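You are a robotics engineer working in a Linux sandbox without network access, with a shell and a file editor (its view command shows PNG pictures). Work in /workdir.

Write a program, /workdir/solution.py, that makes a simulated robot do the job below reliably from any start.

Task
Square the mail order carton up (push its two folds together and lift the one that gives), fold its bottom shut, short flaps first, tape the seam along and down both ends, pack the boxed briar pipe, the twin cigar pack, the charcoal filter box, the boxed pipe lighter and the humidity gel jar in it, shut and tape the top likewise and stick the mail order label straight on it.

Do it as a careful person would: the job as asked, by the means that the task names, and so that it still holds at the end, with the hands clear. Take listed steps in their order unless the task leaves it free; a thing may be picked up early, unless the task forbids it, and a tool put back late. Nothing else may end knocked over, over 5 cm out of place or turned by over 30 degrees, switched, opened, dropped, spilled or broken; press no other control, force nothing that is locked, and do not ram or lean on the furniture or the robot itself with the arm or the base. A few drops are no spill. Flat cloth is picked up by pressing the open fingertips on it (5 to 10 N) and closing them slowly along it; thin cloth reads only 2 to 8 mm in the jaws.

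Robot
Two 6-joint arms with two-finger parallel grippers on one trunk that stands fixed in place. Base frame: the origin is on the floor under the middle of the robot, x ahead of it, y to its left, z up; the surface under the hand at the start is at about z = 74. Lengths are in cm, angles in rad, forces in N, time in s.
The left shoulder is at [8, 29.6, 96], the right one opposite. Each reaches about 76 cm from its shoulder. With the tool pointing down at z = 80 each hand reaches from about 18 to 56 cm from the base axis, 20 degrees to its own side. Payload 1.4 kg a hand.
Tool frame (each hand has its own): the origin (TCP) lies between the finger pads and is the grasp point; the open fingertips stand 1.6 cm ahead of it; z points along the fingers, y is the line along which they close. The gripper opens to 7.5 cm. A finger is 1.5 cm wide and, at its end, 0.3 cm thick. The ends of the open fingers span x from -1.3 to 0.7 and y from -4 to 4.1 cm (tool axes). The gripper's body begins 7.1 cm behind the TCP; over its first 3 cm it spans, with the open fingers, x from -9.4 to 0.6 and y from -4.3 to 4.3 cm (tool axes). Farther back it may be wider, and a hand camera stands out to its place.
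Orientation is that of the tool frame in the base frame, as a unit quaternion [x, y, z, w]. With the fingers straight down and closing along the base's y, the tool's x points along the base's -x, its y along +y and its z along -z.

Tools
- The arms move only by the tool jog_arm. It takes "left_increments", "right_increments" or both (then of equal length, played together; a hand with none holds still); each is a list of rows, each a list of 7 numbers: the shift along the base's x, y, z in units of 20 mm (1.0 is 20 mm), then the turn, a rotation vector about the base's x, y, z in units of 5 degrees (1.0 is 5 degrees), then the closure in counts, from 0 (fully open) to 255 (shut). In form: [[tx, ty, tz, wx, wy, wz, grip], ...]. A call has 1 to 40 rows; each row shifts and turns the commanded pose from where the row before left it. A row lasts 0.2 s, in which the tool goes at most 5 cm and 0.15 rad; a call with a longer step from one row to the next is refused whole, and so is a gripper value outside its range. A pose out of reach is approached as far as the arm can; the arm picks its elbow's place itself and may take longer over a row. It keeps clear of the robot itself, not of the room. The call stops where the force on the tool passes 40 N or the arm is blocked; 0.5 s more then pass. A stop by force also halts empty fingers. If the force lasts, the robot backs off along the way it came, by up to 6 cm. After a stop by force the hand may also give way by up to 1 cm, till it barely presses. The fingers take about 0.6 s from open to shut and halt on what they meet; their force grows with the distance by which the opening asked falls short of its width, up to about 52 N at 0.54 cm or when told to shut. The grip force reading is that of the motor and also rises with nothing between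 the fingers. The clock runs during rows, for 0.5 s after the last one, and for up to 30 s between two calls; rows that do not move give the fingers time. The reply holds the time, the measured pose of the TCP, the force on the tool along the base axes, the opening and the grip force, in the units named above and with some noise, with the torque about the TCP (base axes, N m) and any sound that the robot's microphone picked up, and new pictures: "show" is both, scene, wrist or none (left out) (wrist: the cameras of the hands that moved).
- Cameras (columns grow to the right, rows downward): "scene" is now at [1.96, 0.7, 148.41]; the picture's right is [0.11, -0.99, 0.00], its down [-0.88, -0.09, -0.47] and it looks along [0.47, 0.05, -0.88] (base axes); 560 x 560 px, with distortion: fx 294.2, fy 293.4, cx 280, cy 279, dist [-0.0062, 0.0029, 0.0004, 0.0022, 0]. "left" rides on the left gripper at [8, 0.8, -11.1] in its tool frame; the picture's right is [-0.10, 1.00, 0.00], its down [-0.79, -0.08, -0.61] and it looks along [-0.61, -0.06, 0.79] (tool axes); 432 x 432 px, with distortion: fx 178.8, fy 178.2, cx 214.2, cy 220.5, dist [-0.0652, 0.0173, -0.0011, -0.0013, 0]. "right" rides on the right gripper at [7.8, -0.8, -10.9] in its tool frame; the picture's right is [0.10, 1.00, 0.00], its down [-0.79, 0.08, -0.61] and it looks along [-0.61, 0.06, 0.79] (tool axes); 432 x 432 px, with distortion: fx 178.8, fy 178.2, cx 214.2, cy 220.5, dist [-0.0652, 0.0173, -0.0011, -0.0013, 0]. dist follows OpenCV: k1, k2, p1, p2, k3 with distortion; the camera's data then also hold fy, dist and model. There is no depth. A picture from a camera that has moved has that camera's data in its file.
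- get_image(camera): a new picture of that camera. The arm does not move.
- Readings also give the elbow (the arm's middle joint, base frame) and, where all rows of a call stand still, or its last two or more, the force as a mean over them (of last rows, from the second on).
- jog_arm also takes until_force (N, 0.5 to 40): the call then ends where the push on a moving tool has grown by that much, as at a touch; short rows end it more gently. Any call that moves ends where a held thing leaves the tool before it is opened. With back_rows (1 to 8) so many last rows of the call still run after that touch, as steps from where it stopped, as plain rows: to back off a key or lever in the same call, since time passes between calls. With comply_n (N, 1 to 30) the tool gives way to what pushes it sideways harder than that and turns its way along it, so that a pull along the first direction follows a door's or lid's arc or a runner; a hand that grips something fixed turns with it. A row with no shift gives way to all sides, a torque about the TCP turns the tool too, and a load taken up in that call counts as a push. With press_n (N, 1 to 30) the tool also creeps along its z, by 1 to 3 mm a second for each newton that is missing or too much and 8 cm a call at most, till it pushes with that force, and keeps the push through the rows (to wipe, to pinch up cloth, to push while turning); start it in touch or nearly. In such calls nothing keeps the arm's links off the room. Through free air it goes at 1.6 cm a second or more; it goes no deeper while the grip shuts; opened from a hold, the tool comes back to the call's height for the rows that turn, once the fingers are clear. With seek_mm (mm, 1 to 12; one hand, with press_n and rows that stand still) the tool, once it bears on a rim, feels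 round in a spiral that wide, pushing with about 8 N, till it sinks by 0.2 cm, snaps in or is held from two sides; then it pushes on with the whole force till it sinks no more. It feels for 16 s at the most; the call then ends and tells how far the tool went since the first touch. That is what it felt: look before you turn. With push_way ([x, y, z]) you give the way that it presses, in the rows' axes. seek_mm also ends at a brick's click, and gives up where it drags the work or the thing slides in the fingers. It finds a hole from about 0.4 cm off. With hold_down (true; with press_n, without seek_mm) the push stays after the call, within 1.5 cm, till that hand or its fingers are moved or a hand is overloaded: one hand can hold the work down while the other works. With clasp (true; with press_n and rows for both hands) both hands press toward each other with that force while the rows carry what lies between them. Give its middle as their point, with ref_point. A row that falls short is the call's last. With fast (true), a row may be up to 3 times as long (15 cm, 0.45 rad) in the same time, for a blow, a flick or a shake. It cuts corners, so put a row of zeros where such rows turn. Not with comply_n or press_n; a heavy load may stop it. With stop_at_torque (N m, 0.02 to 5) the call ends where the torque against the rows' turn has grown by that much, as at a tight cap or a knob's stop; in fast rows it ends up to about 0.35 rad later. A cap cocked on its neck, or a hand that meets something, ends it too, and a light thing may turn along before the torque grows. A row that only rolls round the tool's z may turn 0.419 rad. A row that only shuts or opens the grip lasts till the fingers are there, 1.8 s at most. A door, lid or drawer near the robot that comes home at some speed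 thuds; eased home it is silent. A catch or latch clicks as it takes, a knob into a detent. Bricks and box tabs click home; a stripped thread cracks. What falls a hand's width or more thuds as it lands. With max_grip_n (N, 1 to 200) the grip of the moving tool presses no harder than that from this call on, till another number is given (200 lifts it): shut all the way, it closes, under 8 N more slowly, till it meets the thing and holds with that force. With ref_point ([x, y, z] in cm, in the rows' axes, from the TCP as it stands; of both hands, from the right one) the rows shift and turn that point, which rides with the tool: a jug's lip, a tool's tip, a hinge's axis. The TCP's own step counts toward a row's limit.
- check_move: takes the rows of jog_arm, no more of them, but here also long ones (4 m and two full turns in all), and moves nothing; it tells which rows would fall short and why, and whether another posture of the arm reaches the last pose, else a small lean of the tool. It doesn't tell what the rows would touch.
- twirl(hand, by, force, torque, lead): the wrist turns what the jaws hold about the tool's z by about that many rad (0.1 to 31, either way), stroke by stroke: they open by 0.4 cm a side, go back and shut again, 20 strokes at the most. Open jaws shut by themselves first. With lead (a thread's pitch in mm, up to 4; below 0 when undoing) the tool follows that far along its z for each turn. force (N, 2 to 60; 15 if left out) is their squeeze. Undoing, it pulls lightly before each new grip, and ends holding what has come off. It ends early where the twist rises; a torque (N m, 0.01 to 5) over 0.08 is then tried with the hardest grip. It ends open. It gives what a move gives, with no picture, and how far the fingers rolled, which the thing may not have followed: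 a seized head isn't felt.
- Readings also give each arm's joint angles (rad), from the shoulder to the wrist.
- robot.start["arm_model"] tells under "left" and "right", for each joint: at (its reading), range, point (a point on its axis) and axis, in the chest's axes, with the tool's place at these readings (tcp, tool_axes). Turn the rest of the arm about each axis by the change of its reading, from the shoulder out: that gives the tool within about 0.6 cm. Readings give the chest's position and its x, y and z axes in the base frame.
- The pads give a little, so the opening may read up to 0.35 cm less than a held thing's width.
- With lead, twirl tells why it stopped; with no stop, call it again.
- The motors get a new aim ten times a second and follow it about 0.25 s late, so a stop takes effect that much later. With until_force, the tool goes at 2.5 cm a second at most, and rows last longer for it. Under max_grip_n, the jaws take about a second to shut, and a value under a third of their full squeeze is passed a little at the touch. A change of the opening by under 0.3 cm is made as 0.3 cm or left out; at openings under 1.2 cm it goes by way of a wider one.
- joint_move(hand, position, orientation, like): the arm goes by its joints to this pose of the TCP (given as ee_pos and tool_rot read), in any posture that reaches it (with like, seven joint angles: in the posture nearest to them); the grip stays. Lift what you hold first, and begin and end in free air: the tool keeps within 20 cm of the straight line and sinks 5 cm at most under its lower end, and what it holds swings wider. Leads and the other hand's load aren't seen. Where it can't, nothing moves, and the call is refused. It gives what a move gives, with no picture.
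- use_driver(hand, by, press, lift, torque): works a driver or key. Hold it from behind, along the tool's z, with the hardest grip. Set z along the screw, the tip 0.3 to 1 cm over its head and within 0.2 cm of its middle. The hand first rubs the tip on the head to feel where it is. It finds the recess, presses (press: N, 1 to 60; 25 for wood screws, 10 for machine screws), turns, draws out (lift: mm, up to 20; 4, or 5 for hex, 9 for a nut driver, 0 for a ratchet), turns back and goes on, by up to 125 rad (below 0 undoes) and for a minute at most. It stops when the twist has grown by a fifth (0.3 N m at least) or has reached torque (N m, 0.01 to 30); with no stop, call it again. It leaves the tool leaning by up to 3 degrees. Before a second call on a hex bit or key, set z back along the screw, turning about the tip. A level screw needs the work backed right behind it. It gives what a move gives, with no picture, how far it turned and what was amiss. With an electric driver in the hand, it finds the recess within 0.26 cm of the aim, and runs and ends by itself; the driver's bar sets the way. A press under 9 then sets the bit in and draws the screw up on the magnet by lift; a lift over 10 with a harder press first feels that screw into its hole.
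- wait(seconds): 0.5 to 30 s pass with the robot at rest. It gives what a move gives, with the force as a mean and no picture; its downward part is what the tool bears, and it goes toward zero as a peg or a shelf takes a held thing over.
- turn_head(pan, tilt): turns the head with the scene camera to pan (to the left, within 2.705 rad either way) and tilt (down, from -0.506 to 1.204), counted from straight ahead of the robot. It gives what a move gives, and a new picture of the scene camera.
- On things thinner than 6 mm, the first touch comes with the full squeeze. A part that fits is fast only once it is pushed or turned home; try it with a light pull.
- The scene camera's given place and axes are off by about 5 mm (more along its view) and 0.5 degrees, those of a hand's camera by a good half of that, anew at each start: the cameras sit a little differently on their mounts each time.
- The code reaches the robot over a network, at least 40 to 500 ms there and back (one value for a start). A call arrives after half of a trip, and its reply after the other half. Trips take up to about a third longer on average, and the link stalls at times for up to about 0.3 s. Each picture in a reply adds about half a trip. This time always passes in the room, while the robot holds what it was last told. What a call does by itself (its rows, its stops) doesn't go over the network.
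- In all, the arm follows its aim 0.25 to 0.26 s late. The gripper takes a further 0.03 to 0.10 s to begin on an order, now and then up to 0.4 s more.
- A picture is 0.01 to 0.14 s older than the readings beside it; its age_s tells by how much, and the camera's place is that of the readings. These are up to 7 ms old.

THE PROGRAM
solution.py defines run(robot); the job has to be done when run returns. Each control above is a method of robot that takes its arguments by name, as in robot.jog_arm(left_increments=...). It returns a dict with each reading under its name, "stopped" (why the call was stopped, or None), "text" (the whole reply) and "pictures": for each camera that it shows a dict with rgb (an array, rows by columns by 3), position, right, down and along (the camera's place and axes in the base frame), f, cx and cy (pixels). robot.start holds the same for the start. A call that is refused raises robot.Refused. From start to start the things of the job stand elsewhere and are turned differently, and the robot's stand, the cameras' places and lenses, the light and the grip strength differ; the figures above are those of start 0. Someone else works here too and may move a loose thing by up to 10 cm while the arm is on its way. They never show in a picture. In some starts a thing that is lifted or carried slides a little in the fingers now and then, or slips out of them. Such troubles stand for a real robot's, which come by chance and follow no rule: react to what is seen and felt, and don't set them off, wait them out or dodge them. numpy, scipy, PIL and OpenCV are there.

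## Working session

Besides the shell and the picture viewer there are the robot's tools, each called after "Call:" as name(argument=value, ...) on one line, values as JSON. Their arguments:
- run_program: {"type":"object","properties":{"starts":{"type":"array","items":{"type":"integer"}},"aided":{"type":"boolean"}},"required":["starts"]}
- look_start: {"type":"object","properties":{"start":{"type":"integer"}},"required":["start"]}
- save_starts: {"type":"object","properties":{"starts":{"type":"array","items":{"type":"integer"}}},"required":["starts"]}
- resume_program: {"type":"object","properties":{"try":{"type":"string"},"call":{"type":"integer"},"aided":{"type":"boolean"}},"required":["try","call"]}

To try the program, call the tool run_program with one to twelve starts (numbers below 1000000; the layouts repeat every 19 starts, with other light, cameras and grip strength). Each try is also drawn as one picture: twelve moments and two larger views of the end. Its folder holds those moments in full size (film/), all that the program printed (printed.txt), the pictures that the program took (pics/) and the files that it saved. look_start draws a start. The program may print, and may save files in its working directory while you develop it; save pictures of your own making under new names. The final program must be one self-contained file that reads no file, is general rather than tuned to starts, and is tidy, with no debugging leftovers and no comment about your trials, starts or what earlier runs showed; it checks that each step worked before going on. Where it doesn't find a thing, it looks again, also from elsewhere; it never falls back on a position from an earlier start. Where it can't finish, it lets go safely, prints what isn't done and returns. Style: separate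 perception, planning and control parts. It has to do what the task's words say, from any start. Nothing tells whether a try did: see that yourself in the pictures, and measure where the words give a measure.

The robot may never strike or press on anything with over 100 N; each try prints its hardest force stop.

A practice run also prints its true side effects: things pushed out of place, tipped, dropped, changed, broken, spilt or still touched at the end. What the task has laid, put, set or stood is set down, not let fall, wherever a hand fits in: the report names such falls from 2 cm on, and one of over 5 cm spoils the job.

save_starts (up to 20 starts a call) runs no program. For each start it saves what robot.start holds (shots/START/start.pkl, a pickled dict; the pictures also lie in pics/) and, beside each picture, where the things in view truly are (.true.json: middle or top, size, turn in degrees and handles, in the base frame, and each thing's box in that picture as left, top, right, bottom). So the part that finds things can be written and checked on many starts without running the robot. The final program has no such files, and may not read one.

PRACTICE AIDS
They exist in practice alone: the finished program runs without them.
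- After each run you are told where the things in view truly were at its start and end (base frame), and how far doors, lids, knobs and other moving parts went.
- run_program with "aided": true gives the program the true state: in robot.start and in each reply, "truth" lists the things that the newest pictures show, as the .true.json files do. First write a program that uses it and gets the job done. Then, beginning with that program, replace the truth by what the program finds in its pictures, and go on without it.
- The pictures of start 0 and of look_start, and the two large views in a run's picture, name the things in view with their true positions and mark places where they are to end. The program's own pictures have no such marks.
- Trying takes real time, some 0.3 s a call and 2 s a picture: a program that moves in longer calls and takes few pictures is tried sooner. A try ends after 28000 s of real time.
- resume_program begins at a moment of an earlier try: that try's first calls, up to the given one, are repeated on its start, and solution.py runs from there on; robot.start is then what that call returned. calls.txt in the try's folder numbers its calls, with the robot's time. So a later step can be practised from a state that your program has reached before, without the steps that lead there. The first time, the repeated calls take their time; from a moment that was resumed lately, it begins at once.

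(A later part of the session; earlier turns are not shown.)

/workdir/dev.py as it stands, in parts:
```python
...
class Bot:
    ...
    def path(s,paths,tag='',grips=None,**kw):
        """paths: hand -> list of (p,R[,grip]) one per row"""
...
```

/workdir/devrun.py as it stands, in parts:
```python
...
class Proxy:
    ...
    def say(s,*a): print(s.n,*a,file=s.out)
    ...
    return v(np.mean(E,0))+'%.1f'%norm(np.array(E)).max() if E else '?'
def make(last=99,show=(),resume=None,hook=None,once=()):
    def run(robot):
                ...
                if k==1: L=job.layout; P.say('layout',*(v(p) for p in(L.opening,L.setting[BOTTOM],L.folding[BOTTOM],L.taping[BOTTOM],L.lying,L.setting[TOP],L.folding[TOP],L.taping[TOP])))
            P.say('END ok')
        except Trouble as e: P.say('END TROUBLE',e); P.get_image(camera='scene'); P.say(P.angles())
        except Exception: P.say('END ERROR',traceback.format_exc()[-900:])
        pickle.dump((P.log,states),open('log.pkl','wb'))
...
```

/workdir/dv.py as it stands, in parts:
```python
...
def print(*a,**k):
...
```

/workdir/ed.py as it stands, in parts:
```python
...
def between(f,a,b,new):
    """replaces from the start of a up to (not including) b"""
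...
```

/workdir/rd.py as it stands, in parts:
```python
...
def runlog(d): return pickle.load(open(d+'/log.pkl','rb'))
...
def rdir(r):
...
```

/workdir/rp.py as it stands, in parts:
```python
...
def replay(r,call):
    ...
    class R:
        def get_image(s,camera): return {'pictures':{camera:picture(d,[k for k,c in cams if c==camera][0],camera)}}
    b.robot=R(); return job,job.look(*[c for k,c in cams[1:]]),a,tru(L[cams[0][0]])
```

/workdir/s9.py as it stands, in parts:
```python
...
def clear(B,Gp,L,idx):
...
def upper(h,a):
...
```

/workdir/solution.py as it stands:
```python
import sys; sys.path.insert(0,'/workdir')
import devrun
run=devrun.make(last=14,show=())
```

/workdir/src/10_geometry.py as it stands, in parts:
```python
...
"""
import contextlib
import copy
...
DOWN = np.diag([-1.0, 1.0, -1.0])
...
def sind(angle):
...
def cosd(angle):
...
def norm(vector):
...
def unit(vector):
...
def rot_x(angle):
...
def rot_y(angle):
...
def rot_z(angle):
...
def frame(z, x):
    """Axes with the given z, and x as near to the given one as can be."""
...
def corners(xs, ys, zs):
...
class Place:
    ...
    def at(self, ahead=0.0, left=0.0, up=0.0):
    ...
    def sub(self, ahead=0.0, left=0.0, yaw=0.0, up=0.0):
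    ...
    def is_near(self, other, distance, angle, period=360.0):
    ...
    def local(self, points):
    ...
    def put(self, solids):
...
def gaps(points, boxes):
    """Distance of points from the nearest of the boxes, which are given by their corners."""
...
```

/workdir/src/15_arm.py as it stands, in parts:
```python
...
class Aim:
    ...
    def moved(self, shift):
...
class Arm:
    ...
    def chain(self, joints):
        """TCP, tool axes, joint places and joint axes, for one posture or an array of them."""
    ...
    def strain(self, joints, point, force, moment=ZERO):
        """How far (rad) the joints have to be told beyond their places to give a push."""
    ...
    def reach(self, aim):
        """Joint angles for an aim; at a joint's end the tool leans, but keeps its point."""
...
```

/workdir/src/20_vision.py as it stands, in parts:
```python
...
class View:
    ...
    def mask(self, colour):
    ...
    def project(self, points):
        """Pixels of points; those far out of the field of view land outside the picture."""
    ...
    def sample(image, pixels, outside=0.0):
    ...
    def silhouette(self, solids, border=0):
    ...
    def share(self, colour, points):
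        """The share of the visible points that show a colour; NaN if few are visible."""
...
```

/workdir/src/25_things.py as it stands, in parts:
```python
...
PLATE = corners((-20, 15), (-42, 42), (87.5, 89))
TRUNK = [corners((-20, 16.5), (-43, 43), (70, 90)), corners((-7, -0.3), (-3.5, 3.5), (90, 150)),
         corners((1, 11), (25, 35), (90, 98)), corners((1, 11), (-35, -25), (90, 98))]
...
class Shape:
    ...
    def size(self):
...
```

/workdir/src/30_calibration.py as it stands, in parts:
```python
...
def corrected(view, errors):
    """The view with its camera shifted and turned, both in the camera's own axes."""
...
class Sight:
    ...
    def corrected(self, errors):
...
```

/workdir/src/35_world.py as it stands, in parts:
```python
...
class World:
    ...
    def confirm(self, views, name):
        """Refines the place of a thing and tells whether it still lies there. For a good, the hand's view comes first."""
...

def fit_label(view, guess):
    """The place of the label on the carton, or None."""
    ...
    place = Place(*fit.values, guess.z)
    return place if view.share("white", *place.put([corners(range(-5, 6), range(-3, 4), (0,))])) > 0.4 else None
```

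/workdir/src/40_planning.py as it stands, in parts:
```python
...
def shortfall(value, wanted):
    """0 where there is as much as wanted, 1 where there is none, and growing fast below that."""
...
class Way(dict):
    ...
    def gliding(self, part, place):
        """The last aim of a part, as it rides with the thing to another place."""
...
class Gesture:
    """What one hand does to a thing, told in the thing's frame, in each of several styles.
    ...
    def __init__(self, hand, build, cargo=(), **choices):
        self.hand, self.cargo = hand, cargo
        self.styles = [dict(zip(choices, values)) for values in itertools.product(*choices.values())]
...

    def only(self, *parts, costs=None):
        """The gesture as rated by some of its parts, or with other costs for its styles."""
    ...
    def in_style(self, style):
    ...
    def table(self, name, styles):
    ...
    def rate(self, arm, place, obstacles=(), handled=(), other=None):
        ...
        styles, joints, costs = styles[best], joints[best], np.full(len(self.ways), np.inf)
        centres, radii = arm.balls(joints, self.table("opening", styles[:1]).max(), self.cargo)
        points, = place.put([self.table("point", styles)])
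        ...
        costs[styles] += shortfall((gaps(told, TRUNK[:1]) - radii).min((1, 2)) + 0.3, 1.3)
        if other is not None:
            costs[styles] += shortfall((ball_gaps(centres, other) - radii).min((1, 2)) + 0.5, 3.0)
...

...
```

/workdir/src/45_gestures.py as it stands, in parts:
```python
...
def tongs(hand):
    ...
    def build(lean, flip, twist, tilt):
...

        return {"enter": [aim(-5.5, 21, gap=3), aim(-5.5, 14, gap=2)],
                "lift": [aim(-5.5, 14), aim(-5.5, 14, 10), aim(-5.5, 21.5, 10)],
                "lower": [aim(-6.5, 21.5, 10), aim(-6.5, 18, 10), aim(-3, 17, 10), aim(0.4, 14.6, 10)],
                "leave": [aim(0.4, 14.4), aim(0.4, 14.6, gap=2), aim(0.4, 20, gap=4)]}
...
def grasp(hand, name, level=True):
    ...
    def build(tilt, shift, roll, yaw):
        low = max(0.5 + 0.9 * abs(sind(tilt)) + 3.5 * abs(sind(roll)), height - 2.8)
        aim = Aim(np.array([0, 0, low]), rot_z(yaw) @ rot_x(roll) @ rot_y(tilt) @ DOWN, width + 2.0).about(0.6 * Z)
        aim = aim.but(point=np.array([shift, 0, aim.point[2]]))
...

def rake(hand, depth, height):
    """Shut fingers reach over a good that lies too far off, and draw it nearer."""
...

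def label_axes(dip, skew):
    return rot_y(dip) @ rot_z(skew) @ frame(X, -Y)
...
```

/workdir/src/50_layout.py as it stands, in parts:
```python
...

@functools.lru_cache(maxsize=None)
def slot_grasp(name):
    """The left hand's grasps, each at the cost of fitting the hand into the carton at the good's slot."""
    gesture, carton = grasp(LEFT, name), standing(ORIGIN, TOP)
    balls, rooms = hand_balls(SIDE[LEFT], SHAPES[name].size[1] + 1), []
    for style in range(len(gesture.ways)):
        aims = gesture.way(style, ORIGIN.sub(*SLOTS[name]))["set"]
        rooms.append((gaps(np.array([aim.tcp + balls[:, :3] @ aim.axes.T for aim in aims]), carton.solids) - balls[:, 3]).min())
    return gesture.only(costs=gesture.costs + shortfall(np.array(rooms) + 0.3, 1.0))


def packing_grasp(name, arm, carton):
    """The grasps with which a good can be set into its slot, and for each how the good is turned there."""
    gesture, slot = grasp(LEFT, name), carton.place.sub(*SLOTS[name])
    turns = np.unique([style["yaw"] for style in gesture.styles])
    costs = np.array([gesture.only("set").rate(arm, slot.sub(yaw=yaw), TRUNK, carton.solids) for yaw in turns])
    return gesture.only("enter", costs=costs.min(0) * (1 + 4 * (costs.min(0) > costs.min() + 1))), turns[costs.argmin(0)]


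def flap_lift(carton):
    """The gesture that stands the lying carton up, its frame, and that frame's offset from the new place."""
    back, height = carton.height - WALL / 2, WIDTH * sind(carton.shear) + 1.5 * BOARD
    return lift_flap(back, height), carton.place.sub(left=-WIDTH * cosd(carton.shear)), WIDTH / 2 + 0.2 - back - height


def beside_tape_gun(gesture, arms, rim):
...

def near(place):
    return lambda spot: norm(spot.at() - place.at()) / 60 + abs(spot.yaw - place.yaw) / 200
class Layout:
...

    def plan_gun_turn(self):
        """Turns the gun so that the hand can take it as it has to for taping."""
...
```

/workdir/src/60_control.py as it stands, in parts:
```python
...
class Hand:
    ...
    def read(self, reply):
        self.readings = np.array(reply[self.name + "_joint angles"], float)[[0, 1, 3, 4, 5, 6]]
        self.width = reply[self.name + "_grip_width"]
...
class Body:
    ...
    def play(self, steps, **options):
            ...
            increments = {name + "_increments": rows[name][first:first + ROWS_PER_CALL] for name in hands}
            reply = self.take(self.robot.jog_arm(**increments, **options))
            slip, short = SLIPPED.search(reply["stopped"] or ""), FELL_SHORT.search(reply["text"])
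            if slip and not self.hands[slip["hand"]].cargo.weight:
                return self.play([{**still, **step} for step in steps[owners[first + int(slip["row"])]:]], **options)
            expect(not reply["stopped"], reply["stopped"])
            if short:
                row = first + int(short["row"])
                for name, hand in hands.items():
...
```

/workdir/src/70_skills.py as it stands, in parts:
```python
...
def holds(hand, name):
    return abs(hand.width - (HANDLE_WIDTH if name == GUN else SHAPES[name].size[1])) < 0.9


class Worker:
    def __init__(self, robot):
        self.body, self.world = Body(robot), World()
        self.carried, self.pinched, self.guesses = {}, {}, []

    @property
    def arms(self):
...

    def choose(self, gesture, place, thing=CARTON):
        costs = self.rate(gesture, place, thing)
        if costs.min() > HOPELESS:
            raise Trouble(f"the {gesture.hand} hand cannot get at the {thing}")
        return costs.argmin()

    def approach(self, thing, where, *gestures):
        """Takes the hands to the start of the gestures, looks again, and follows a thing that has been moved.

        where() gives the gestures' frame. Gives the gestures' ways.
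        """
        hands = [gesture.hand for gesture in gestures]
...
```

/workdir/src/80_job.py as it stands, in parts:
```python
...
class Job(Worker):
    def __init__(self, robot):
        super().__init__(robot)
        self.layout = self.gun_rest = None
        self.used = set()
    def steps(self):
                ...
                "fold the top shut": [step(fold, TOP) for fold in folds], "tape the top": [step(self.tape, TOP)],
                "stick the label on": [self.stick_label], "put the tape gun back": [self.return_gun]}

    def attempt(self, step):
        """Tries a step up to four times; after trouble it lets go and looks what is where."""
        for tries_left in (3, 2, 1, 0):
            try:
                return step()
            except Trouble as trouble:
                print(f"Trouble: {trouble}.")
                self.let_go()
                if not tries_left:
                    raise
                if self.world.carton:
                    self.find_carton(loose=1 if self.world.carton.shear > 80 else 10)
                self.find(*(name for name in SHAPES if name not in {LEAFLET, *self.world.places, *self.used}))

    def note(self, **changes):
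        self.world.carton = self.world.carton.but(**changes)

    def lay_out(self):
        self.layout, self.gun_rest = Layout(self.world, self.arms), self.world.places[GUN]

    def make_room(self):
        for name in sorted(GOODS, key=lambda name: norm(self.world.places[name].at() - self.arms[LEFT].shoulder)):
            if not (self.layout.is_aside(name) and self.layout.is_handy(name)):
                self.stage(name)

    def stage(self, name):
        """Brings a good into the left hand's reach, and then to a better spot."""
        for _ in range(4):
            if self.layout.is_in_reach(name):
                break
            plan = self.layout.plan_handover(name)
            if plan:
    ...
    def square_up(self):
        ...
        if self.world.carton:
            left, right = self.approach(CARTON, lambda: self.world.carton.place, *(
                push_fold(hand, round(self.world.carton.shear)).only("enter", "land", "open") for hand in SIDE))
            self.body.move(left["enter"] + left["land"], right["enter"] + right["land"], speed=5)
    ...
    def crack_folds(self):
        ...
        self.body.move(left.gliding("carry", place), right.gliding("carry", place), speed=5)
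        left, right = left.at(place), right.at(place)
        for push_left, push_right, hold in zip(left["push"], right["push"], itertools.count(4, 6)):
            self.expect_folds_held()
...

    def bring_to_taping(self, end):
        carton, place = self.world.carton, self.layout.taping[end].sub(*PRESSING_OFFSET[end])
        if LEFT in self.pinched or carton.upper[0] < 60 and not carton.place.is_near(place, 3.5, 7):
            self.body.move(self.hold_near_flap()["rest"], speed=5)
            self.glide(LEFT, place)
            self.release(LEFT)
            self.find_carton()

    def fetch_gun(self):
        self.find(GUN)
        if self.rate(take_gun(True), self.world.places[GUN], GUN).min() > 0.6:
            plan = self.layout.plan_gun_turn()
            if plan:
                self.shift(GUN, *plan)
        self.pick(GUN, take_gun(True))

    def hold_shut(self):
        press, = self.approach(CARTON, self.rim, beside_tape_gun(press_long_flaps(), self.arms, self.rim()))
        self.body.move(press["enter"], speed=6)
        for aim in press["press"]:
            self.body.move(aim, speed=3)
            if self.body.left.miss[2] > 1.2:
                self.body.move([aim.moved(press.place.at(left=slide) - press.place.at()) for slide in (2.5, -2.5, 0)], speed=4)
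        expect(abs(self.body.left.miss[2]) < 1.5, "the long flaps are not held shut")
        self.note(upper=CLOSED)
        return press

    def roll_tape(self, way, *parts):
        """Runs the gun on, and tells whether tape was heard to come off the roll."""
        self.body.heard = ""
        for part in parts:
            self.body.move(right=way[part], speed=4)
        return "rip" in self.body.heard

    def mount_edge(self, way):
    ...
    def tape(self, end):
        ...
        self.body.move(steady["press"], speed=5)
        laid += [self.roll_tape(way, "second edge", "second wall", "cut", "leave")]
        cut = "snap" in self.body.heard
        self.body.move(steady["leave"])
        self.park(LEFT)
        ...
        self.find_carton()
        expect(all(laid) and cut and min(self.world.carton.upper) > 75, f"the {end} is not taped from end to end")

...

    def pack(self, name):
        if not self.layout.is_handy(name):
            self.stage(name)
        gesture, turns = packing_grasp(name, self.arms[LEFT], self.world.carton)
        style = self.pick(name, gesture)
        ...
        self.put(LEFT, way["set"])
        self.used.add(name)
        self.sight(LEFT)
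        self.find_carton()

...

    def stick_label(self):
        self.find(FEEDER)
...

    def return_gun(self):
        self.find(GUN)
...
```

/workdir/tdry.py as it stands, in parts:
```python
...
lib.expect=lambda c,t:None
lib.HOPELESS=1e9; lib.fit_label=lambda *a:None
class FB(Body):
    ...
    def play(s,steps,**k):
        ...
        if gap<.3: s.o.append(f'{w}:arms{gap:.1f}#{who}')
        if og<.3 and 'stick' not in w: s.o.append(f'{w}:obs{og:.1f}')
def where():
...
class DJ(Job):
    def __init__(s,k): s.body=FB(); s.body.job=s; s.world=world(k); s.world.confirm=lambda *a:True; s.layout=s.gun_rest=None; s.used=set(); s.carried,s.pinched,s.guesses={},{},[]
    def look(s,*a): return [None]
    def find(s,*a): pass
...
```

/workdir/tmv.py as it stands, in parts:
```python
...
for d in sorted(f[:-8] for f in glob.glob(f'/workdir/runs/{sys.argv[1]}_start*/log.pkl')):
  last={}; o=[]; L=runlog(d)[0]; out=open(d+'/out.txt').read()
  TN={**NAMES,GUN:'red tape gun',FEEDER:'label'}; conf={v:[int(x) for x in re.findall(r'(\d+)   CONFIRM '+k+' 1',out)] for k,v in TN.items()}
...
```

```bash
cd /workdir && sed -n 1,30p src/10_geometry.py && cat > e.py <<'EOF'
from ed import *
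sub('25','corners((-20, 16.5), (-43, 43), (70, 90))','corners((-20, 16.5), (-45, 45), (70, 90))')
# doubts
sub('40','self.hand, self.cargo = hand, cargo','self.hand, self.name, self.cargo = hand, build.__qualname__, cargo')
sub('70','''        self.carried, self.pinched, self.guesses = {}, {}, []
''','''        self.carried, self.pinched, self.guesses = {}, {}, []
        self.chosen, self.doubts = {}, collections.Counter()
''')
between('70','    def choose(self','    def approach(','''    def choose(self, gesture, place, thing=CARTON):
        """The best style. One that has just led into trouble counts as worse."""
        costs = self.rate(gesture, place, thing)
        if costs.min() > HOPELESS:
            raise Trouble(f"the {gesture.hand} hand cannot get at the {thing}")
        choices = [(gesture.hand, gesture.name, thing, style) for style in range(len(costs))]
        style = (costs + [0.3 * self.doubts[choice] for choice in choices]).argmin()
        self.chosen[gesture.hand] = choices[style]
        return style

''')
sub('10','import contextlib','import collections\nimport contextlib')
sub('70','''    return abs(hand.width - (HANDLE_WIDTH if name == GUN else SHAPES[name].size[1])) < 0.9
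''','''    """Whether the opening fits the thing. A box may have tumbled onto its side."""
    return np.abs(hand.width - (HANDLE_WIDTH if name == GUN else SHAPES[name].size[1:])).min() < 0.9
''')
sub('45','@ DOWN, width + 2.0).about','@ DOWN, min(width + 2 + abs(roll) / 15, WIDE)).about')
# refusal
sub('60','''            reply = self.take(self.robot.jog_arm(**increments, **options))
''','''            try:
                reply = self.take(self.robot.jog_arm(**increments, **options))
            except self.robot.Refused as refusal:
                for name, hand in hands.items():
                    hand.tell(trails[name][first])
                raise Trouble(f"a move was refused: {refusal}") from refusal
''')
# tongs
sub('45','''                "lift": [aim(-5.5, 14), aim(-5.5, 14, 10), aim(-5.5, 21.5, 10)],
''','''                "clasp": [aim(-5.5, 14), aim(-5.5, 14, 10)], "lift": [aim(-5.5, 21.5, 10)],
''')
# label
between('45','def label_axes',None,'''@functools.lru_cache(maxsize=None)
def carry_label():
    """Peels the label off by its free end and lays it down; told in the frame of the label's middle.

    Its glue holds on to the lower finger, so the upper finger pins it down while the jaws open.
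    """
    def build(skew, steep, flip):
        def aim(ahead, height, dip, opening=SHUT):
            return Aim(np.array([ahead - 3.6, 0, height]), rot_y(dip) @ rot_z(skew) @ frame(X, -cosd(flip) * Y), opening)

        def pin(ahead, opening, push=8.0, height=0.3):
            return aim(ahead, height, 93, opening).but(ref=TIP - cosd(flip) * opening / 2 * Y, force=-push * Z)

        mouth = aim(0, 0.2, steep, 7.4 * sind(steep))
        return {"enter": [mouth.moved(rot_y(steep) @ (-4.6, 0, 0)), mouth],
                "peel": [aim(ahead, height, steep + 5) for ahead, height in ((0.7, 2.3), (1.8, 4.3), (3, 6.3), (4, 8.3), (5, 11.3))],
                "lay": [aim(0, 8, 25), aim(0.4, 4, 33), aim(0, 1.6, 33)],
                "pin": [aim(0.3, 1.2, 65), pin(0.6, SHUT, 0, 1.0), pin(1.8, 1.4, 0, 1.0), pin(1.8, 1.4), pin(3, 4), pin(4, WIDE)],
                "rub": [pin(8.8, WIDE), pin(-1.8, WIDE), pin(-1.8, WIDE, 0)], "leave": [pin(-1.8, WIDE, 0, 4)]}

    gesture = Gesture(RIGHT, build, skew=(25, 12, 0, 38, -15), steep=(30, 38, 45), flip=(0, 180))
    return gesture.only(costs=gesture.costs + [(style["steep"] - 30) / 50 for style in gesture.styles])


''')
sub('50','''def near(place):''','''def clasp_offset(carton):
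    """The frame in which the tongs take the standing carton by the middle of its end walls."""
    return 5.5, 0, 0, carton.height - WALL - FLAP


def near(place):''')
sub('50','''    def plan_gun_turn(self):''','''    def plan_labelling(self, peeling):
        """The carton's place for being labelled, if the ways to hold the label have the given costs."""
        carton, obstacles = self.world.carton, self.world.obstacles()
        laying, offset = carry_label().only("lay", "rub", costs=peeling), np.add(LABEL_SPOT, (0, 0, 0, carton.height))
        spots = spots_around(np.arange(34, 52, 2), np.arange(-30, 13, 2), range(30, 71, 5))
        costs = footing(self.world, spots, [BLOCK], obstacles) + [near(carton.place)(spot) for spot in spots]
        demands = [(laying, offset)] + [(self.tongs_from_here(hand), clasp_offset(carton)) for hand in SIDE]
        spot, cost = choose_place(spots, costs, demands, self.arms, obstacles)
        return spot if cost + 0.4 < laying.rate(self.arms[RIGHT], carton.place.sub(*offset), obstacles).min() else carton.place

    def tongs_from_here(self, hand):
        carton, gesture = self.world.carton, tongs(hand).only("enter")
        return gesture.only(costs=gesture.rate(self.arms[hand], carton.place.sub(*clasp_offset(carton)), self.world.obstacles()))

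    def plan_gun_turn(self):''')
# perception
sub('35','''def fit_label(view, guess):''','''def shows_tape(view, rim):
    """Whether the seam has a stronger colour than the flaps beside it, all along."""
    def saturation(across, along):
        points, = rim.put([corners(across, along + np.array([-0.5, 0, 0.5]), (0.3,))])
        return np.median(view.sample(view.hsv, view.project(points))[:, 1])

    return all(saturation((-1, 0, 1), along) > saturation((-6, -5, 5, 6), along) + 0.06 for along in np.linspace(-10, 10, 9))


def shows_inside(view, name, carton):
    """Whether a patch of a good's colour is seen through the carton's opening."""
    mouth = view.silhouette(carton.rim.put([corners((1 - WIDTH / 2, WIDTH / 2 - 1), (1 - LENGTH / 2, LENGTH / 2 - 1), (FLAP,))]))
    pixels = (view.mask(SHAPES[name].colour) * mouth * (1 - view.hidden)).sum()
    return pixels * (norm(view.position - carton.place.at()) / view.focal[0]) ** 2 > 4


def shows_label(view, place):
    return view.share("white", *place.put([corners(range(-2, 6), range(-3, 4), (0,))])) > 0.4


def fit_label(view, guess):''')
sub('35','''    return place if view.share("white", *place.put([corners(range(-5, 6), range(-3, 4), (0,))])) > 0.4 else None''','''    return place if shows_label(view, place) else None''')
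# job
sub('80','self.layout = self.gun_rest = None','self.layout = self.gun_rest = self.label_style = None')
sub('80','"stick the label on": [self.stick_label], ','"stick the label on": [self.peel_label, self.stick_label], ')
between('80','    def attempt(','    def note(','''    def attempt(self, step):
        """Tries a step up to four times; after trouble it lets go and looks what is where."""
        self.doubts.clear()
        for tries_left in (3, 2, 1, 0):
            self.chosen.clear()
            try:
                return step()
            except Trouble as trouble:
                print(f"Trouble: {trouble}.")
                self.doubts.update(self.chosen.values())
                self.let_go()
                if not tries_left:
                    raise
                self.take_stock()

    def take_stock(self):
        if self.world.carton:
            self.find_carton(loose=1 if self.world.carton.shear > 80 else 10)
        for name in [name for name in SHAPES if name not in {LEAFLET, *self.world.places, *self.used}]:
            if name in GOODS and self.world.carton and self.lies_inside(name):
                self.used.add(name)
            else:
                self.find(name)

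    def lies_inside(self, name):
        self.approach(CARTON, self.rim, look_inside())
        inside = any(shows_inside(view, name, self.world.carton) for view in self.look(LEFT))
        self.park(LEFT)
        return inside

''')
between('80','    def bring_to_taping','    def fetch_gun','''    def bring_to_taping(self, end):
        carton, place = self.world.carton, self.layout.taping[end].sub(*PRESSING_OFFSET[end])
        if LEFT in self.pinched or carton.upper[0] < 60 and not carton.place.is_near(place, 3.5, 7):
            self.body.move(self.hold_near_flap()["rest"], speed=5)
            self.glide(LEFT, place)
            self.release(LEFT)
            self.find_carton()
        elif carton.upper[0] >= 60 and not carton.place.is_near(self.layout.taping[end], 3.5, 7):
            self.slide(self.layout.taping[end])

    def clasp(self, where, part, place):
        """Takes the carton between two fingertips, in styles that suit a later part at another place too."""
        left, right = self.approach(CARTON, where, *(
            tongs(hand).only("enter", costs=tongs(hand).only(part).rate(self.arms[hand], place, self.world.obstacles())) for hand in SIDE))
        self.body.move(left["enter"] + left["clasp"], right["enter"] + right["clasp"], speed=6)
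        return left, right

    def slide(self, place):
        """Takes the shut carton to another place."""
        offset = clasp_offset(self.world.carton)
        ways = self.clasp(lambda: self.world.carton.place.sub(*offset), "enter", place.sub(*offset))
        self.guesses = [self.world.carton]
        self.note(place=place)
        self.body.move(*(way.gliding("clasp", place.sub(*offset)) for way in ways), speed=5)
        ways = [way.at(place.sub(*offset)) for way in ways]
        self.body.move(*((way["enter"] + way["clasp"])[::-1] for way in ways), speed=6)
        self.find_carton()

''')
sub('80','''        self.body.heard = ""
        for part in parts:
            self.body.move(right=way[part], speed=4)
        return "rip" in self.body.heard
''','''        rips = self.body.heard.count("rip")
        for part in parts:
            self.body.move(right=way[part], speed=4)
        return self.body.heard.count("rip") > rips

    def is_tape_cut(self):
        return "rip" not in self.body.heard.split("snap")[-1]

    def set_down(self, hand, spot=None):
        """Tape that still ties the gun to the carton is first torn, by rolling it backward down the wall."""
        if not self.is_tape_cut():
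            with contextlib.suppress(Trouble):
                way, = self.approach(CARTON, self.rim, run_tape(gun_grip()).only("enter"))
                self.body.move(right=(way["enter"] + way["first wall"][:-1])[::-1], speed=4)
            self.body.heard = ""
        super().set_down(hand, spot)
''')
sub('80','''        laid += [self.roll_tape(way, "second edge", "second wall", "cut", "leave")]
        cut = "snap" in self.body.heard
''','''        self.roll_tape(way, "second edge")
        laid += [self.roll_tape(way, "second wall", "cut", "leave"), self.is_tape_cut()]
''')
sub('80','''        expect(all(laid) and cut and min(self.world.carton.upper) > 75, f"the {end} is not taped from end to end")''',
'''        laid += [min(self.world.carton.upper) > 75, shows_tape(*self.look(), self.rim())]
        expect(all(laid), f"the {end} is not taped from end to end")''')
between('80','''        left, right = self.approach(CARTON, lambda: self.world.carton.place, *(
            tongs''','        left, right = left.at(place), right.at(place)\n        self.guesses, self','''        left, right = self.clasp(lambda: self.world.carton.place, "lower", place)
        self.body.move(left["lift"], right["lift"], speed=6)
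''')
sub('80','''    def pack(self, name):
''','''    def pack(self, name):
        if name in self.used:
            return
''')
sub('80','''        self.used.add(name)
        self.sight(LEFT)
''','''        expect(any(shows_inside(view, name, self.world.carton) for view in self.look(LEFT)), f"the {name} is not seen in the carton")
        self.used.add(name)
''')
between('80','    def stick_label','    def return_gun','''    def label_supply(self):
        return self.world.places[FEEDER].sub(up=FEEDER_HEIGHT)

    def peel_label(self):
        self.find(FEEDER)
        peeling = carry_label().only("enter", "peel")
        place = self.layout.plan_labelling(peeling.rate(self.arms[RIGHT], self.label_supply(), self.world.obstacles((FEEDER,))))
        if not place.is_near(self.world.carton.place, 1, 3):
            self.slide(place)
        way, = self.approach(FEEDER, self.label_supply, peeling.only(costs=self.rate(carry_label().only("lay", "rub"), self.label_spot())))
        self.body.move(right=way["enter"], speed=5)
        self.body.settle(RIGHT)
        self.body.grip(RIGHT)
        self.label_style = way.style
        with contextlib.suppress(Trouble):
            self.body.move(right=way["peel"], speed=4)
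        expect(not any(shows_label(view, way.place) for view in self.look(RIGHT)[1:]), "the label is still on the feeder")

    def stick_label(self):
        if not fit_label(*self.look(), self.label_spot()):
            way, = self.approach(CARTON, self.label_spot, carry_label().in_style(self.label_style).only("lay"))
            self.body.move(right=way["lay"], speed=4)
            self.body.settle(RIGHT)
            for aim in way["pin"]:
                self.body.move(right=aim, speed=3, hold=1)
            self.body.move(right=way["rub"] + way["leave"], speed=5)
            self.find_carton()
        label = fit_label(*self.look(), self.label_spot())
        expect(label and label.is_near(self.label_spot(), 4, 10), "the label is not straight on the carton")

''')
sub('45','''def rake(hand''','''@functools.lru_cache(maxsize=None)
def look_inside():
    """Holds the left hand's camera over the open carton."""
    def build(tilt, yaw):
        return {"enter": [Aim(np.array([0, 0, 22.0]), rot_z(yaw) @ rot_y(-tilt) @ DOWN, WIDE, ref=np.array([8, 0.8, -11.1]))
                          .moved(-tilt / 8 * Z)]}

    return Gesture(LEFT, build, tilt=(10, 20, 0), yaw=(-45, -90, 0, -135))


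def rake(hand''')
EOF
cat ed.py; cp -r src src_069; python3 e.py
```

```text
"""Erects a mail order carton, tapes it, packs five goods, closes it and labels it.

Parts: geometry and arm model, perception, planning, control, and the job's steps.
Lengths are in cm, forces in N, joint angles in rad and all other angles in degrees.
"""
import contextlib
import copy
import functools
import itertools
import re
from dataclasses import dataclass, field, replace

import cv2
import numpy as np
from scipy.optimize import lsq_linear
from scipy.sparse.csgraph import dijkstra
from scipy.spatial import cKDTree
from scipy.spatial.distance import cdist
from scipy.spatial.transform import Rotation

# ======================================================================================
# Geometry
# ======================================================================================

X, Y, Z = np.eye(3)
ZERO = np.zeros(3)
DOWN = np.diag([-1.0, 1.0, -1.0])
TABLE_Z = 74.0


import glob
def sub(f,a,b):
    f=glob.glob(f'/workdir/src/{f}*')[0] if f[0].isdigit() else f
    s=open(f).read(); assert s.count(a)==1,(f,a,s.count(a)); open(f,'w').write(s.replace(a,b))
def between(f,a,b,new):
    """replaces from the start of a up to (not including) b"""
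    f=glob.glob(f'/workdir/src/{f}*')[0] if f[0].isdigit() else f
    s=open(f).read(); assert s.count(a)==1,(f,a,s.count(a)); i=s.index(a); j=s.index(b,i+1) if b else len(s); open(f,'w').write(s[:i]+new+s[j:])
```

```bash
cd /workdir && cat > e.py <<'EOF'
from ed import *
sub('80','''        with contextlib.suppress(Trouble):
            self.body.move(right=way["peel"], speed=4)
        expect(not any(shows_label(view, way.place) for view in self.look(RIGHT)[1:]), "the label is still on the feeder")
''','''        self.body.move(right=way["peel"], speed=4)
        expect(not shows_label(self.look(RIGHT)[1], way.place), "the label is still on the feeder")
''')
sub('80','''    def peel_label(self):
''','''    def peel_label(self):
        if self.label_style is not None and not shows_label(*self.look(), self.label_supply()):
            return
''')
EOF
python3 e.py; cat > t1.py <<'EOF'
from rp import *
def hview(r,n,hand,job):
    d=rdir(r); L=runlog(d)[0]; rep=[x for k,w,x in L if k<n and hand+'_joint angles' in x][-1]
    for H in job.body.hands.values(): H.read(rep)
    job.body.robot=type('R',(),{'get_image':lambda s,camera:{'pictures':{camera:picture(d,n,camera)}}})()
    return job.sight(hand).corrected(job.world.errors[hand])
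def area(view,name,carton):
    mouth = view.silhouette(carton.rim.put([corners((1 - WIDTH / 2, WIDTH / 2 - 1), (1 - LENGTH / 2, LENGTH / 2 - 1), (FLAP,))]))
    return (view.mask(SHAPES[name].colour) * mouth * (1 - view.hidden)).sum()* (norm(view.position - carton.place.at()) / view.focal[0]) ** 2
for r in sys.argv[1:]:
    d=rdir(r); L=runlog(d)[0]; out=open(d+'/out.txt').read(); ends=[int(x) for x in re.findall(r'(\d+) ===== (?:7|8|9|10|11) ',out)]; o=[]
    for c in ends:
        job,views,a,T=replay(r,c); n=[k for k,w,x in L if k<c and x['cams']==['left']][-1]; V=hview(r,n,LEFT,job); C=job.world.carton
        o.append(' '.join('%.0f/%.0f'%(area(V,g,C),area(views[0],g,C)) for g in list(SLOTS)[len(o):]))
    print(r,' | '.join(o))
    c=int(re.findall(r'(\d+) ===== 13',out)[0]); job,views,a,T=replay(r,c); n=[k for k,w,x in L if k>c and x['cams']==['right']]
    P=job.label_supply().put([corners(range(-2, 6), range(-3, 4), (0,))])
    print('   label',[round(hview(r,k,RIGHT,job).share('white',*P),2) for k in n[:2]],round(views[0].share('white',*P),2))
EOF
OMP_NUM_THREADS=1 python3 t1.py 069_12 069_6 067_2 067_3 067_4 067_15
```

```text
069_12 132/71 0/0 0/0 0/0 1/0 | 121/21 1/0 0/0 6/0 | 40/21 0/0 2/0 | 54/34 0/0 | 58/19
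   label [1.0, 0.0] 1.0
069_6 111/58 0/0 0/0 0/0 1/0 | 43/0 0/0 0/0 0/0 | 48/22 0/0 0/0 | 61/36 0/0 | 56/3
   label [1.0, 0.0] 1.0
067_2 109/70 0/0 0/0 0/0 4/0 | 93/0 0/0 0/0 0/0 | 42/20 0/0 1/0 | 67/36 0/0 | 60/2
   label [1.0, 0.0] 1.0
067_3 140/77 0/0 0/0 0/0 4/0 | 79/8 1/0 0/0 8/0 | 40/22 0/0 1/0 | 55/36 0/0 | 55/19
   label [1.0, 0.0] 1.0
067_4 138/65 0/0 0/0 0/0 3/0 | 60/11 0/0 0/0 8/0 | 43/19 0/0 1/0 | 53/33 0/0 | 55/16
   label [1.0, 0.0] 1.0
067_15 128/53 0/0 0/0 0/0 6/0 | 57/0 0/0 0/0 2/0 | 53/20 0/0 0/0 | 51/29 0/0 | 48/1
   label [1.0, 0.0] 1.0
```

```bash
cd /workdir && cat > e.py <<'EOF'
from ed import *
sub('35','view.focal[0]) ** 2 > 4','view.focal[0]) ** 2 > 14')
sub('tdry.py','lib.fit_label=lambda *a:None','lib.fit_label=lib.shows_tape=lib.shows_label=lib.shows_inside=lambda *a:None')
sub('tdry.py','s.layout=s.gun_rest=None;','s.layout=s.gun_rest=s.label_style=None; s.chosen,s.doubts={},collections.Counter();')
sub('tdry.py','def look(s,*a): return [None]','def look(s,*a): return [None]*(1+len(a))\n    def slide(s,p): s.body.o.append("slide(%.0f,%.0f,%.0f)"%tuple(p)); Job.slide(s,p)\n    def stick_label(s): s.body.o.append(str(list(carry_label().styles[s.label_style].values()))); Job.stick_label(s)\n    def fold_left_flap(s,e): e==TOP and s.lies_inside(JAR); Job.fold_left_flap(s,e)')
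sub('tdry.py',"and 'stick' not in w","and 'peel' not in w")
sub('devrun.py',"            P.say('END ok')\n","""            P.say('END ok')
            if last>=14: peer(job,P)
""")
sub('devrun.py',"def make(","""def peer(job,P):
    for h,sd in SIDE.items():
        def build(az,el,roll):
            eye=rot_z(sd*az)@rot_x(sd*el)@(0,sd*20,0); cam=frame(np.array([-.61,-.06*sd,.79]),np.array([-.1*sd,1,0]))
            return {'enter':[Aim(eye+(0,sd*12.5,-4),frame(-eye,np.cross(-eye,Z))@rot_z(roll)@cam.T,WIDE,ref=np.array([8,.8*sd,-11.]))]}
        g=Gesture(h,build,az=(0,20,-20,40,55),el=(35,48,58),roll=range(0,360,20)); c=g.rate(job.arms[h],job.rim(),job.world.obstacles(carton=True))
        if c.min()<1.5:
            with contextlib.suppress(Trouble): job.travel(h,g.way(c.argmin(),job.rim())['enter'][0]); job.sight(h); P.say('PEER',h); job.park(h)
def make(""")
EOF
python3 e.py; OMP_NUM_THREADS=1 timeout 570 python3 tdry.py '[17,3,13,16,12,0,1,2,4,5,6,7,8,9,10,11,14,15,18]' 1.2 q 2>&1 | sed 's/([^ ]*) ([^ ]*) ([^ ]*) \(([^ ]*)\) ([^ ]*) ([^ ]*) ([^ ]*)/\1/' | cut -c1-330
```

```text
3 35s (42,-10,58) (48,-6,61) tR slide(42,-12,55) [0, 30, 0] tR
13 29s (42,-10,58) (46,-10,55) peel_labe377r=1.4 [38, 38, 0]
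17 70s (42,-8,58) (48,-4,61) crack_fol117r=13.9 crack_fol119:obs0.2 crack_fol120:obs0.2 crack_fol121:obs-1.0 crack_fol124:obs-4.5 crack_fol128:obs-3.3 crack_fol130:obs-2.7 roll_tape289:obs0.2 slide(38,-16,70) clasp250r=5.7 clasp252:obs-1.4 slide263:obs-0.9 peel_labe377r=8.3 [25, 45, 180] stick_lab387r=1.4
16 34s (42,-14,52) (48,-6,61) slide(44,-6,60) [12, 30, 0]
12 39s (42,-10,58) (42,-16,40) roll_tape289:obs-0.4 roll_tape289:obs0.0 peel_labe377r=1.3 [12, 38, 0]
0 34s (40,-18,46) (44,-16,43) tR peel_labe377r=1.2 [25, 30, 0]
1 33s (42,-10,58) (46,-12,49) crack_fol124:obs-0.0 roll_tape289:obs-0.1 peel_labe377r=1.3 [12, 30, 0]
2 28s (50,-8,52) (50,-6,61) fold_left202r=1.2 push_flap185l=1.6 tR [38, 30, 0] tR
4 46s (42,-10,58) (44,-14,46) roll_tape289:obs-0.0 peel_labe377r=1.4 [12, 38, 0]
5 46s (48,-10,55) (48,-6,61) tR peel_labe377r=1.3 [25, 30, 0] tR
7 31s (42,-10,58) (48,-6,61) tR [38, 30, 0]
6 68s (44,-12,58) (48,-8,61) crack_fol117r=2.8 crack_fol119:obs-0.3 crack_fol120:obs-0.3 crack_fol121:obs-0.8 crack_fol124:obs-0.2 tR [38, 30, 0] tR
8 33s (44,-12,58) (48,-10,58) tR [38, 30, 0] tR
10 25s (48,-12,55) (48,-10,58) push_flap185l=1.5 tR peel_labe377r=1.2 [25, 30, 0] tR
9 46s (42,-10,58) (46,-12,49) tR peel_labe377r=1.3 [38, 30, 0]
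14 26s (46,-10,58) (48,-6,61) tR [38, 30, 0] tR
11 47s (42,-10,58) (46,-8,55) crack_fol117l=1.9 crack_fol119:obs0.2 tR [38, 30, 0] tR
15 23s (48,-12,55) (50,-8,61) push_flap185l=1.5 tR [38, 30, 0]
18 28s (42,-10,58) (48,-8,61) tR [38, 30, 0] tR
```

```bash
cd /workdir && ls shots/17/pics; cat tstage.py; python3 -c "
from tplan import *
w=world(17); print(w.table,*[(n,tuple(np.round(tuple(p),1).tolist())) for n,p in w.places.items()])"; cp shots/17/pics/000_scene.png v/a.png
```

```text
000_left.json
000_left.png
000_left.true.json
000_right.json
000_right.png
000_right.true.json
000_scene.json
000_scene.png
000_scene.true.json
"""top view of the layouts after make_room: tstage.py '[ks]'"""
from tdry import *
def one(k):
    j=DJ(k); t=time.time(); before=dict(j.world.places); j.lay_out(); t1=time.time()-t
    for f in j.steps()['make room'][1:]: f()
    w,L=j.world,j.layout; S=2.4; im=np.full((int(85*S),int(160*S),3),255,np.uint8)
    px=lambda P:np.int32(np.c_[80-P[:,1],100-P[:,0]]*S)
    def poly(B,c,fill=0):
        for b in B: (cv2.fillConvexPoly(im,cv2.convexHull(px(b)),c) if fill else cv2.polylines(im,[cv2.convexHull(px(b))],True,c))
    B=np.vstack(L.busy); B=B[B[:,2]-B[:,3]<TABLE_Z+5]
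    for b in B: cv2.circle(im,tuple(map(int,px(b[None])[0])),int(b[3]*S)+1,(225,225,225),-1)
    poly(w.table.put([TABLE_TOP]),(0,0,0)); C={PIPE:(0,150,0),CIGARS:(200,160,100),FILTERS:(0,0,220),LIGHTER:(220,0,0),JAR:(220,200,0)}
    for n,p in before.items(): poly(p.put(SHAPES[n].bounds),C.get(n,(90,90,90)))
    for n in GOODS: poly(w.places[n].put(SHAPES[n].bounds),C[n],1)
    [poly(p.put(SHAPES[n].bounds),(0,0,0)) for n,p in L.berths.items()]
    poly(L.opening.put(SHAPES[FLAT].bounds),(255,0,255)); poly(L.setting[TOP].put([BLOCK]),(0,200,200)); poly(L.taping[TOP].put([BLOCK]),(255,128,0))
    print(k,'%.0f %.0fs'%(t1,time.time()-t),' '.join(j.body.o),'|',*(f'{n[0]}:{L.hindrance(n,[w.places[n]])[0]:.1f}{"" if L.is_handy(n) else "U"}' for n in GOODS),flush=True)
    return caption(im,str(k))
if __name__=='__main__':
    with Pool(2) as P: grid(P.map(one,eval(sys.argv[1]),1),4)
Place(x=np.float64(35.084191962419986), y=np.float64(-35.19956875072012), yaw=np.float64(-32.40802352825118), z=74.0) ('flat carton', (25.4, -19.3, -32.2)) ('tape gun', (-0.1, -62.2, -32.8)) ('label feeder', (20.4, -59.2, -32.0)) ('pipe box', (43.2, -30.4, -130.0)) ('gel jar', (41.9, 16.0, 11.0)) ('filter box', (42.5, 3.3, 90.0)) ('lighter box', (31.0, 13.5, -137.0)) ('leaflet', (58.3, -41.6, -24.9)) ('cigar pack', (50.5, -4.4, -139.0))
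```

View /workdir/v/a.png

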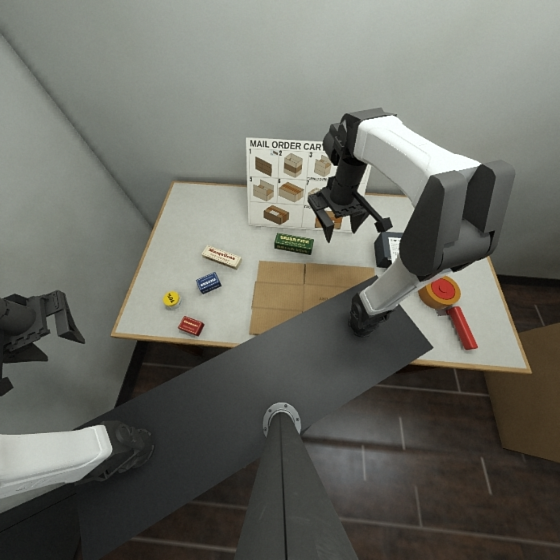

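```bash
cd /workdir && cat > t1.py <<'EOF'
from rp import *
from tgap import NM
job,views,a,T=replay('069_12',89); job.world.confirm(views,FLAT); g=push_fold(RIGHT); st=[k for k,s in enumerate(g.styles) if list(s.values())==[0,0,35,0]][0]
w=g.way(st,job.world.places[FLAT]); A=job.arms[RIGHT]
for p in(0,4,7,9,11):
    aim=w['land'][-1]; aim=aim.but(force=aim.force*p/11); q=A.reach(aim); o=q+A.strain(q,aim.point,aim.force)+SAG-A.offsets
    C,r=Arm(RIGHT).balls(o,0); G=gaps(C,[corners((-20,16.5),(-43,43),(70,90))])-r; i=G.argmin(); print(p,NM[i],C[i].round(1),G[i].round(2),Arm(RIGHT).chain(o)[0].round(1))
EOF
python3 t1.py; grep -h "robot's body" runs/06[4-7]*/out.txt | cut -c1-100 | awk '{print $2}' | sort | uniq -c; grep -n "check_move" *.py runs/06*/solution.py 2>/dev/null | head -5 | cut -c1-200
```

```text
0 cam [ 18.6 -45.5  84.7] 1.33 [ 28.5 -39.7  75.6]
4 cam [ 18.4 -44.4  85. ] 0.33 [ 28.2 -38.1  76.2]
7 cam [ 18.2 -43.5  85.3] -0.23 [ 27.9 -36.8  76.7]
9 cam [ 18.1 -43.   85.5] -0.43 [ 27.8 -36.1  77.1]
11 cam [ 17.9 -42.4  85.7] -0.55 [ 27.6 -35.3  77.5]
      3 attempt32/<lambda>200
      5 crack_fold103
      2 crack_fold104
      7 crack_fold105
      1 crack_fold108
runs/064_start9/solution.py:10:        try: out.append(robot.check_move(**k)['text'])
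```

```bash
cd /workdir && cat > e.py <<'EOF'
from ed import *
sub('25','(-45, 45), (70, 90))','(-43, 43), (70, 90))')
between('40','        centres, radii = arm.balls(joints, self.table("opening"','        if other is not None:','''        opening, forces = self.table("opening", styles[:1]).max(), self.table("force", styles) @ rot_z(place.yaw).T
        centres, radii = arm.balls(joints, opening, self.cargo)
        points, = place.put([self.table("point", styles)])
        near = np.minimum(gaps(centres, handled), centres[..., 2] - TABLE_Z) - radii
        near[norm(centres - points[:, :, None]) < 3.5 + opening / 4] = 9
        near[np.cumsum(norm(forces), 1) > 0] = 9
        costs[styles] = (self.costs[styles] + reach[best] + shortfall(near.min((1, 2)) + 0.6, 1.6)
                         + shortfall((gaps(centres, obstacles) - radii).min((1, 2)), 2.0))
        told = arm.balls(joints + arm.strain(joints, points, forces), opening, self.cargo)[0] if forces.any() else centres
        costs[styles] += shortfall((gaps(told, TRUNK[:1]) - radii).min((1, 2)) + 0.3, 1.0)
''')
EOF
python3 e.py; cat > t1.py <<'EOF'
from tplan import *
from tgap import NM
def why(g,place,w,but,n=4):
    A=arms[g.hand]; obs=w.obstacles(but); c=g.rate(A,place,obs)
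    for i in np.argsort(c)[:n]:
        J,re_=g.postures(A,[place],[i]); C,r=A.balls(J[0,0],0); o=[]
        for nm,B in [('trunk',TRUNK)]+[(k,p.put(SHAPES[k].bounds)) for k,p in w.places.items() if k not in but]:
            G=gaps(C,B)-r; a,b=np.unravel_index(G.argmin(),G.shape)
            if G.min()<1.5: o.append(f'{nm}:{NM[b] if b<len(NM) else b}@{a}={G.min():.1f}')
        print(f'  {c[i]:.1f}',*g.styles[i].values(),f'reach {re_[0,0]:.1f}',*o)
if __name__=='__main__':
  for k in(17,6,11,12,1):
    w=world(k)
    for h in SIDE: print(k,h); why(push_fold(h).only('enter','land'),w.places[FLAT],w,(FLAT,*GOODS),1+2*(k in(17,6) and h==RIGHT))
EOF
cp t1.py twhy.py; python3 twhy.py
```

```text
17 left
  0.0 0 0 45 0 reach 0.0
17 right
  11.4 -15 0 45 2 reach 0.0 tape gun:wr2@2=0.8 label feeder:29@3=-2.5
  12.5 0 0 45 2 reach 0.0 trunk:34@3=1.5 tape gun:wr2@2=0.1 label feeder:29@3=-0.2
  13.5 -30 180 45 2 reach 0.5 tape gun:wr2@3=-1.1 label feeder:cam@4=-2.9
6 left
  0.0 0 0 45 0 reach 0.0
6 right
  2.8 42 0 25 -2.5 reach 0.0 label feeder:55@2=-0.8
  3.4 42 0 25 0 reach 0.0 label feeder:55@2=-1.3
  3.8 30 0 25 -2.5 reach 0.0 label feeder:55@2=-1.5
11 left
  1.2 -30 0 38 0 reach 0.0 trunk:cam@1=0.4
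11 right
  0.4 30 0 25 0 reach 0.0
12 left
  0.0 0 0 45 0 reach 0.0
12 right
  0.2 0 0 25 0 reach 0.0 trunk:cam@2=1.2
1 left
  0.0 0 0 45 0 reach 0.0
1 right
  0.0 0 0 35 0 reach 0.0
```

```bash
cd /workdir && cat > solution.py <<'EOF'
import sys; sys.path.insert(0,'/workdir')
import devrun
from lib import *
def hook(job,P):
    job.get_ready()
    for n,(op,push,tilt,mv) in enumerate([(WIDE,12,0,(2,5,0)),(SHUT,8,0,(2,3,0)),(WIDE,18,0,(0,0,15)),(SHUT,6,25,(0,-4,0))]):
        def build(yaw):
            a=Aim(np.array([0,0,0.8]),rot_z(yaw)@rot_y(-tilt)@DOWN,op)
            return {'enter':[a.moved(5*Z),a.moved(.5*Z)],'press':[a.but(force=-push*Z)]}
        wh=lambda:job.world.places[FLAT].sub(*((8,2) if job.world.places[FLAT].x<35 else(-3,2)))
        g=min((Gesture(h,build,yaw=range(0,360,30)) for h in SIDE),key=lambda g:job.rate(g,wh(),FLAT).min())
        w,=job.approach(FLAT,wh,g); b=job.body; h=g.hand; p0=job.world.places[FLAT]
        b.move(**{h:w['enter']+w['press']},speed=5); to=w.place.sub(*mv); d=unit(to.at()-w.place.at()+1e-9)*any(mv[:2])
        b.move(**{h:[a.but(force=a.force+.7*push*d) for a in w.gliding('press',to)]},speed=4); job.look()
        w=w.at(to); b.move(**{h:w['press']+w['enter'][::-1]},speed=5); job.park(h); job.find(FLAT)
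        p=job.world.places[FLAT]; P.say('PRINT',h,op,push,tilt,mv,p0.local(p.at()).round(1),round(p.yaw-p0.yaw,1))
run=devrun.make(last=-1,hook=hook)
EOF
```

```text
(no output)
```

Call:
run_program(starts=[17], aided=true)

```text
start 17: the program ran to its end; ended at 26 s after 13 calls; force stops 0; side effects: none; picture: runs/070_start17/film.png
truly, at the start (base frame, cm): boxed briar pipe middle [43.2, -30.4, 75.9], turned -130.0 degrees; mail order carton inside top [21.7, -16.9, 82.8], turned -122.0 degrees; twin cigar pack middle [50.5, -4.4, 75.3], turned -139.0 degrees; charcoal filter box middle [42.5, 3.3, 75.7], turned 90.0 degrees; boxed pipe lighter middle [31.0, 13.5, 75.4], turned -137.0 degrees; humidity gel jar middle [41.9, 16.0, 75.9], turned 11.0 degrees; mail order label middle [20.4, -59.2, 81.5], turned -122.0 degrees; mail order carton back top flap middle [24.3, -38.6, 75.2], turned to 0.0 degrees (shut 90.0, open 0.0); mail order carton back wall middle [16.4, -33.6, 75.2], turned to 178.0 degrees (shut 90.0, open 0.0); mail order carton front top flap middle [33.4, -24.2, 74.2], turned to 0.0 degrees (shut 90.0, open 0.0); mail order carton left top flap middle [35.2, -20.6, 74.9], turned to 0.0 degrees (shut 90.0, open 0.0); mail order carton left wall middle [27.6, -15.8, 74.9], turned to 2.0 degrees (shut 90.0, open 0.0); mail order carton back bottom flap middle [8.5, -28.6, 75.2], turned to 0.0 degrees (shut 90.0, open 0.0); mail order carton front bottom flap middle [17.5, -14.2, 74.2], turned to 0.0 degrees (shut 90.0, open 0.0); label feeder middle [22.6, -60.6, 77.7], turned -122.0 degrees; mail order carton left bottom flap middle [20.0, -11.0, 74.9], turned to 0.0 degrees (shut 90.0, open 0.0)
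truly, at the end (base frame, cm): boxed briar pipe middle [43.2, -30.4, 75.9], turned -130.0 degrees; mail order carton inside top [21.7, -16.9, 82.8], turned -122.0 degrees; twin cigar pack middle [50.5, -4.4, 75.3], turned -139.0 degrees; charcoal filter box middle [42.5, 3.3, 75.7], turned 90.0 degrees; boxed pipe lighter middle [31.0, 13.5, 75.4], turned -137.0 degrees; humidity gel jar middle [41.9, 16.0, 75.9], turned 11.0 degrees; mail order label middle [20.4, -59.2, 81.5], turned -122.0 degrees; label feeder middle [22.6, -60.6, 77.7], turned -122.0 degrees; mail order carton back top flap middle [24.3, -38.6, 75.2], turned to 0.0 degrees (shut 90.0, open 0.0); mail order carton back wall middle [16.4, -33.6, 75.2], turned to 178.0 degrees (shut 90.0, open 0.0); red tape gun middle [0.1, -63.0, 76.9], turned -22.0 degrees; carton leaflet middle [57.0, -42.1, 87.3], turned -122.0 degrees
truly, parts that move: mail order carton back top flap turns from 90 (shut) to 0 (open) degrees: 0 at the start, 0 to 0 on the way, 0 at the end; mail order carton back wall turns from 90 (shut) to 0 (open) degrees: 178 at the start, 178 to 178 on the way, 178 at the end; mail order carton front top flap turns from 90 (shut) to 0 (open) degrees: 0 at the start, 0 to 0 on the way, 0 at the end; mail order carton left top flap turns from 90 (shut) to 0 (open) degrees: 0 at the start, 0 to 0 on the way, 0 at the end; mail order carton left wall turns from 90 (shut) to 0 (open) degrees: 2 at the start, 2 to 2 on the way, 2 at the end; mail order carton back bottom flap turns from 90 (shut) to 0 (open) degrees: 0 at the start, 0 to 0 on the way, 0 at the end; mail order carton front bottom flap turns from 90 (shut) to 0 (open) degrees: 0 at the start, 0 to 0 on the way, 0 at the end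; mail order carton left bottom flap turns from 90 (shut) to 0 (open) degrees: 0 at the start, 0 to 0 on the way, 0 at the end
```

```bash
cd /workdir && cut -c1-200 runs/070_start17/out.txt | tail -40
```

```text
3   SURVEY missing ['tape gun']
5 find48 R(0.1,0.2,0.1)  
6   SURVEY missing ['tape gun']
8 find48 L(0.1,-0.3,0.0) R(0.0,0.3,0.0)  
9   SURVEY missing ['tape gun']
11 find48 L(0.1,-0.3,-0.1)  
12   SURVEY missing ['tape gun']
12 END TROUBLE not found: tape gun
13 
```

```bash
cd /workdir && python3 m.py - 1 2 070_17:3,6
```

```text
(560, 1120, 3)
```

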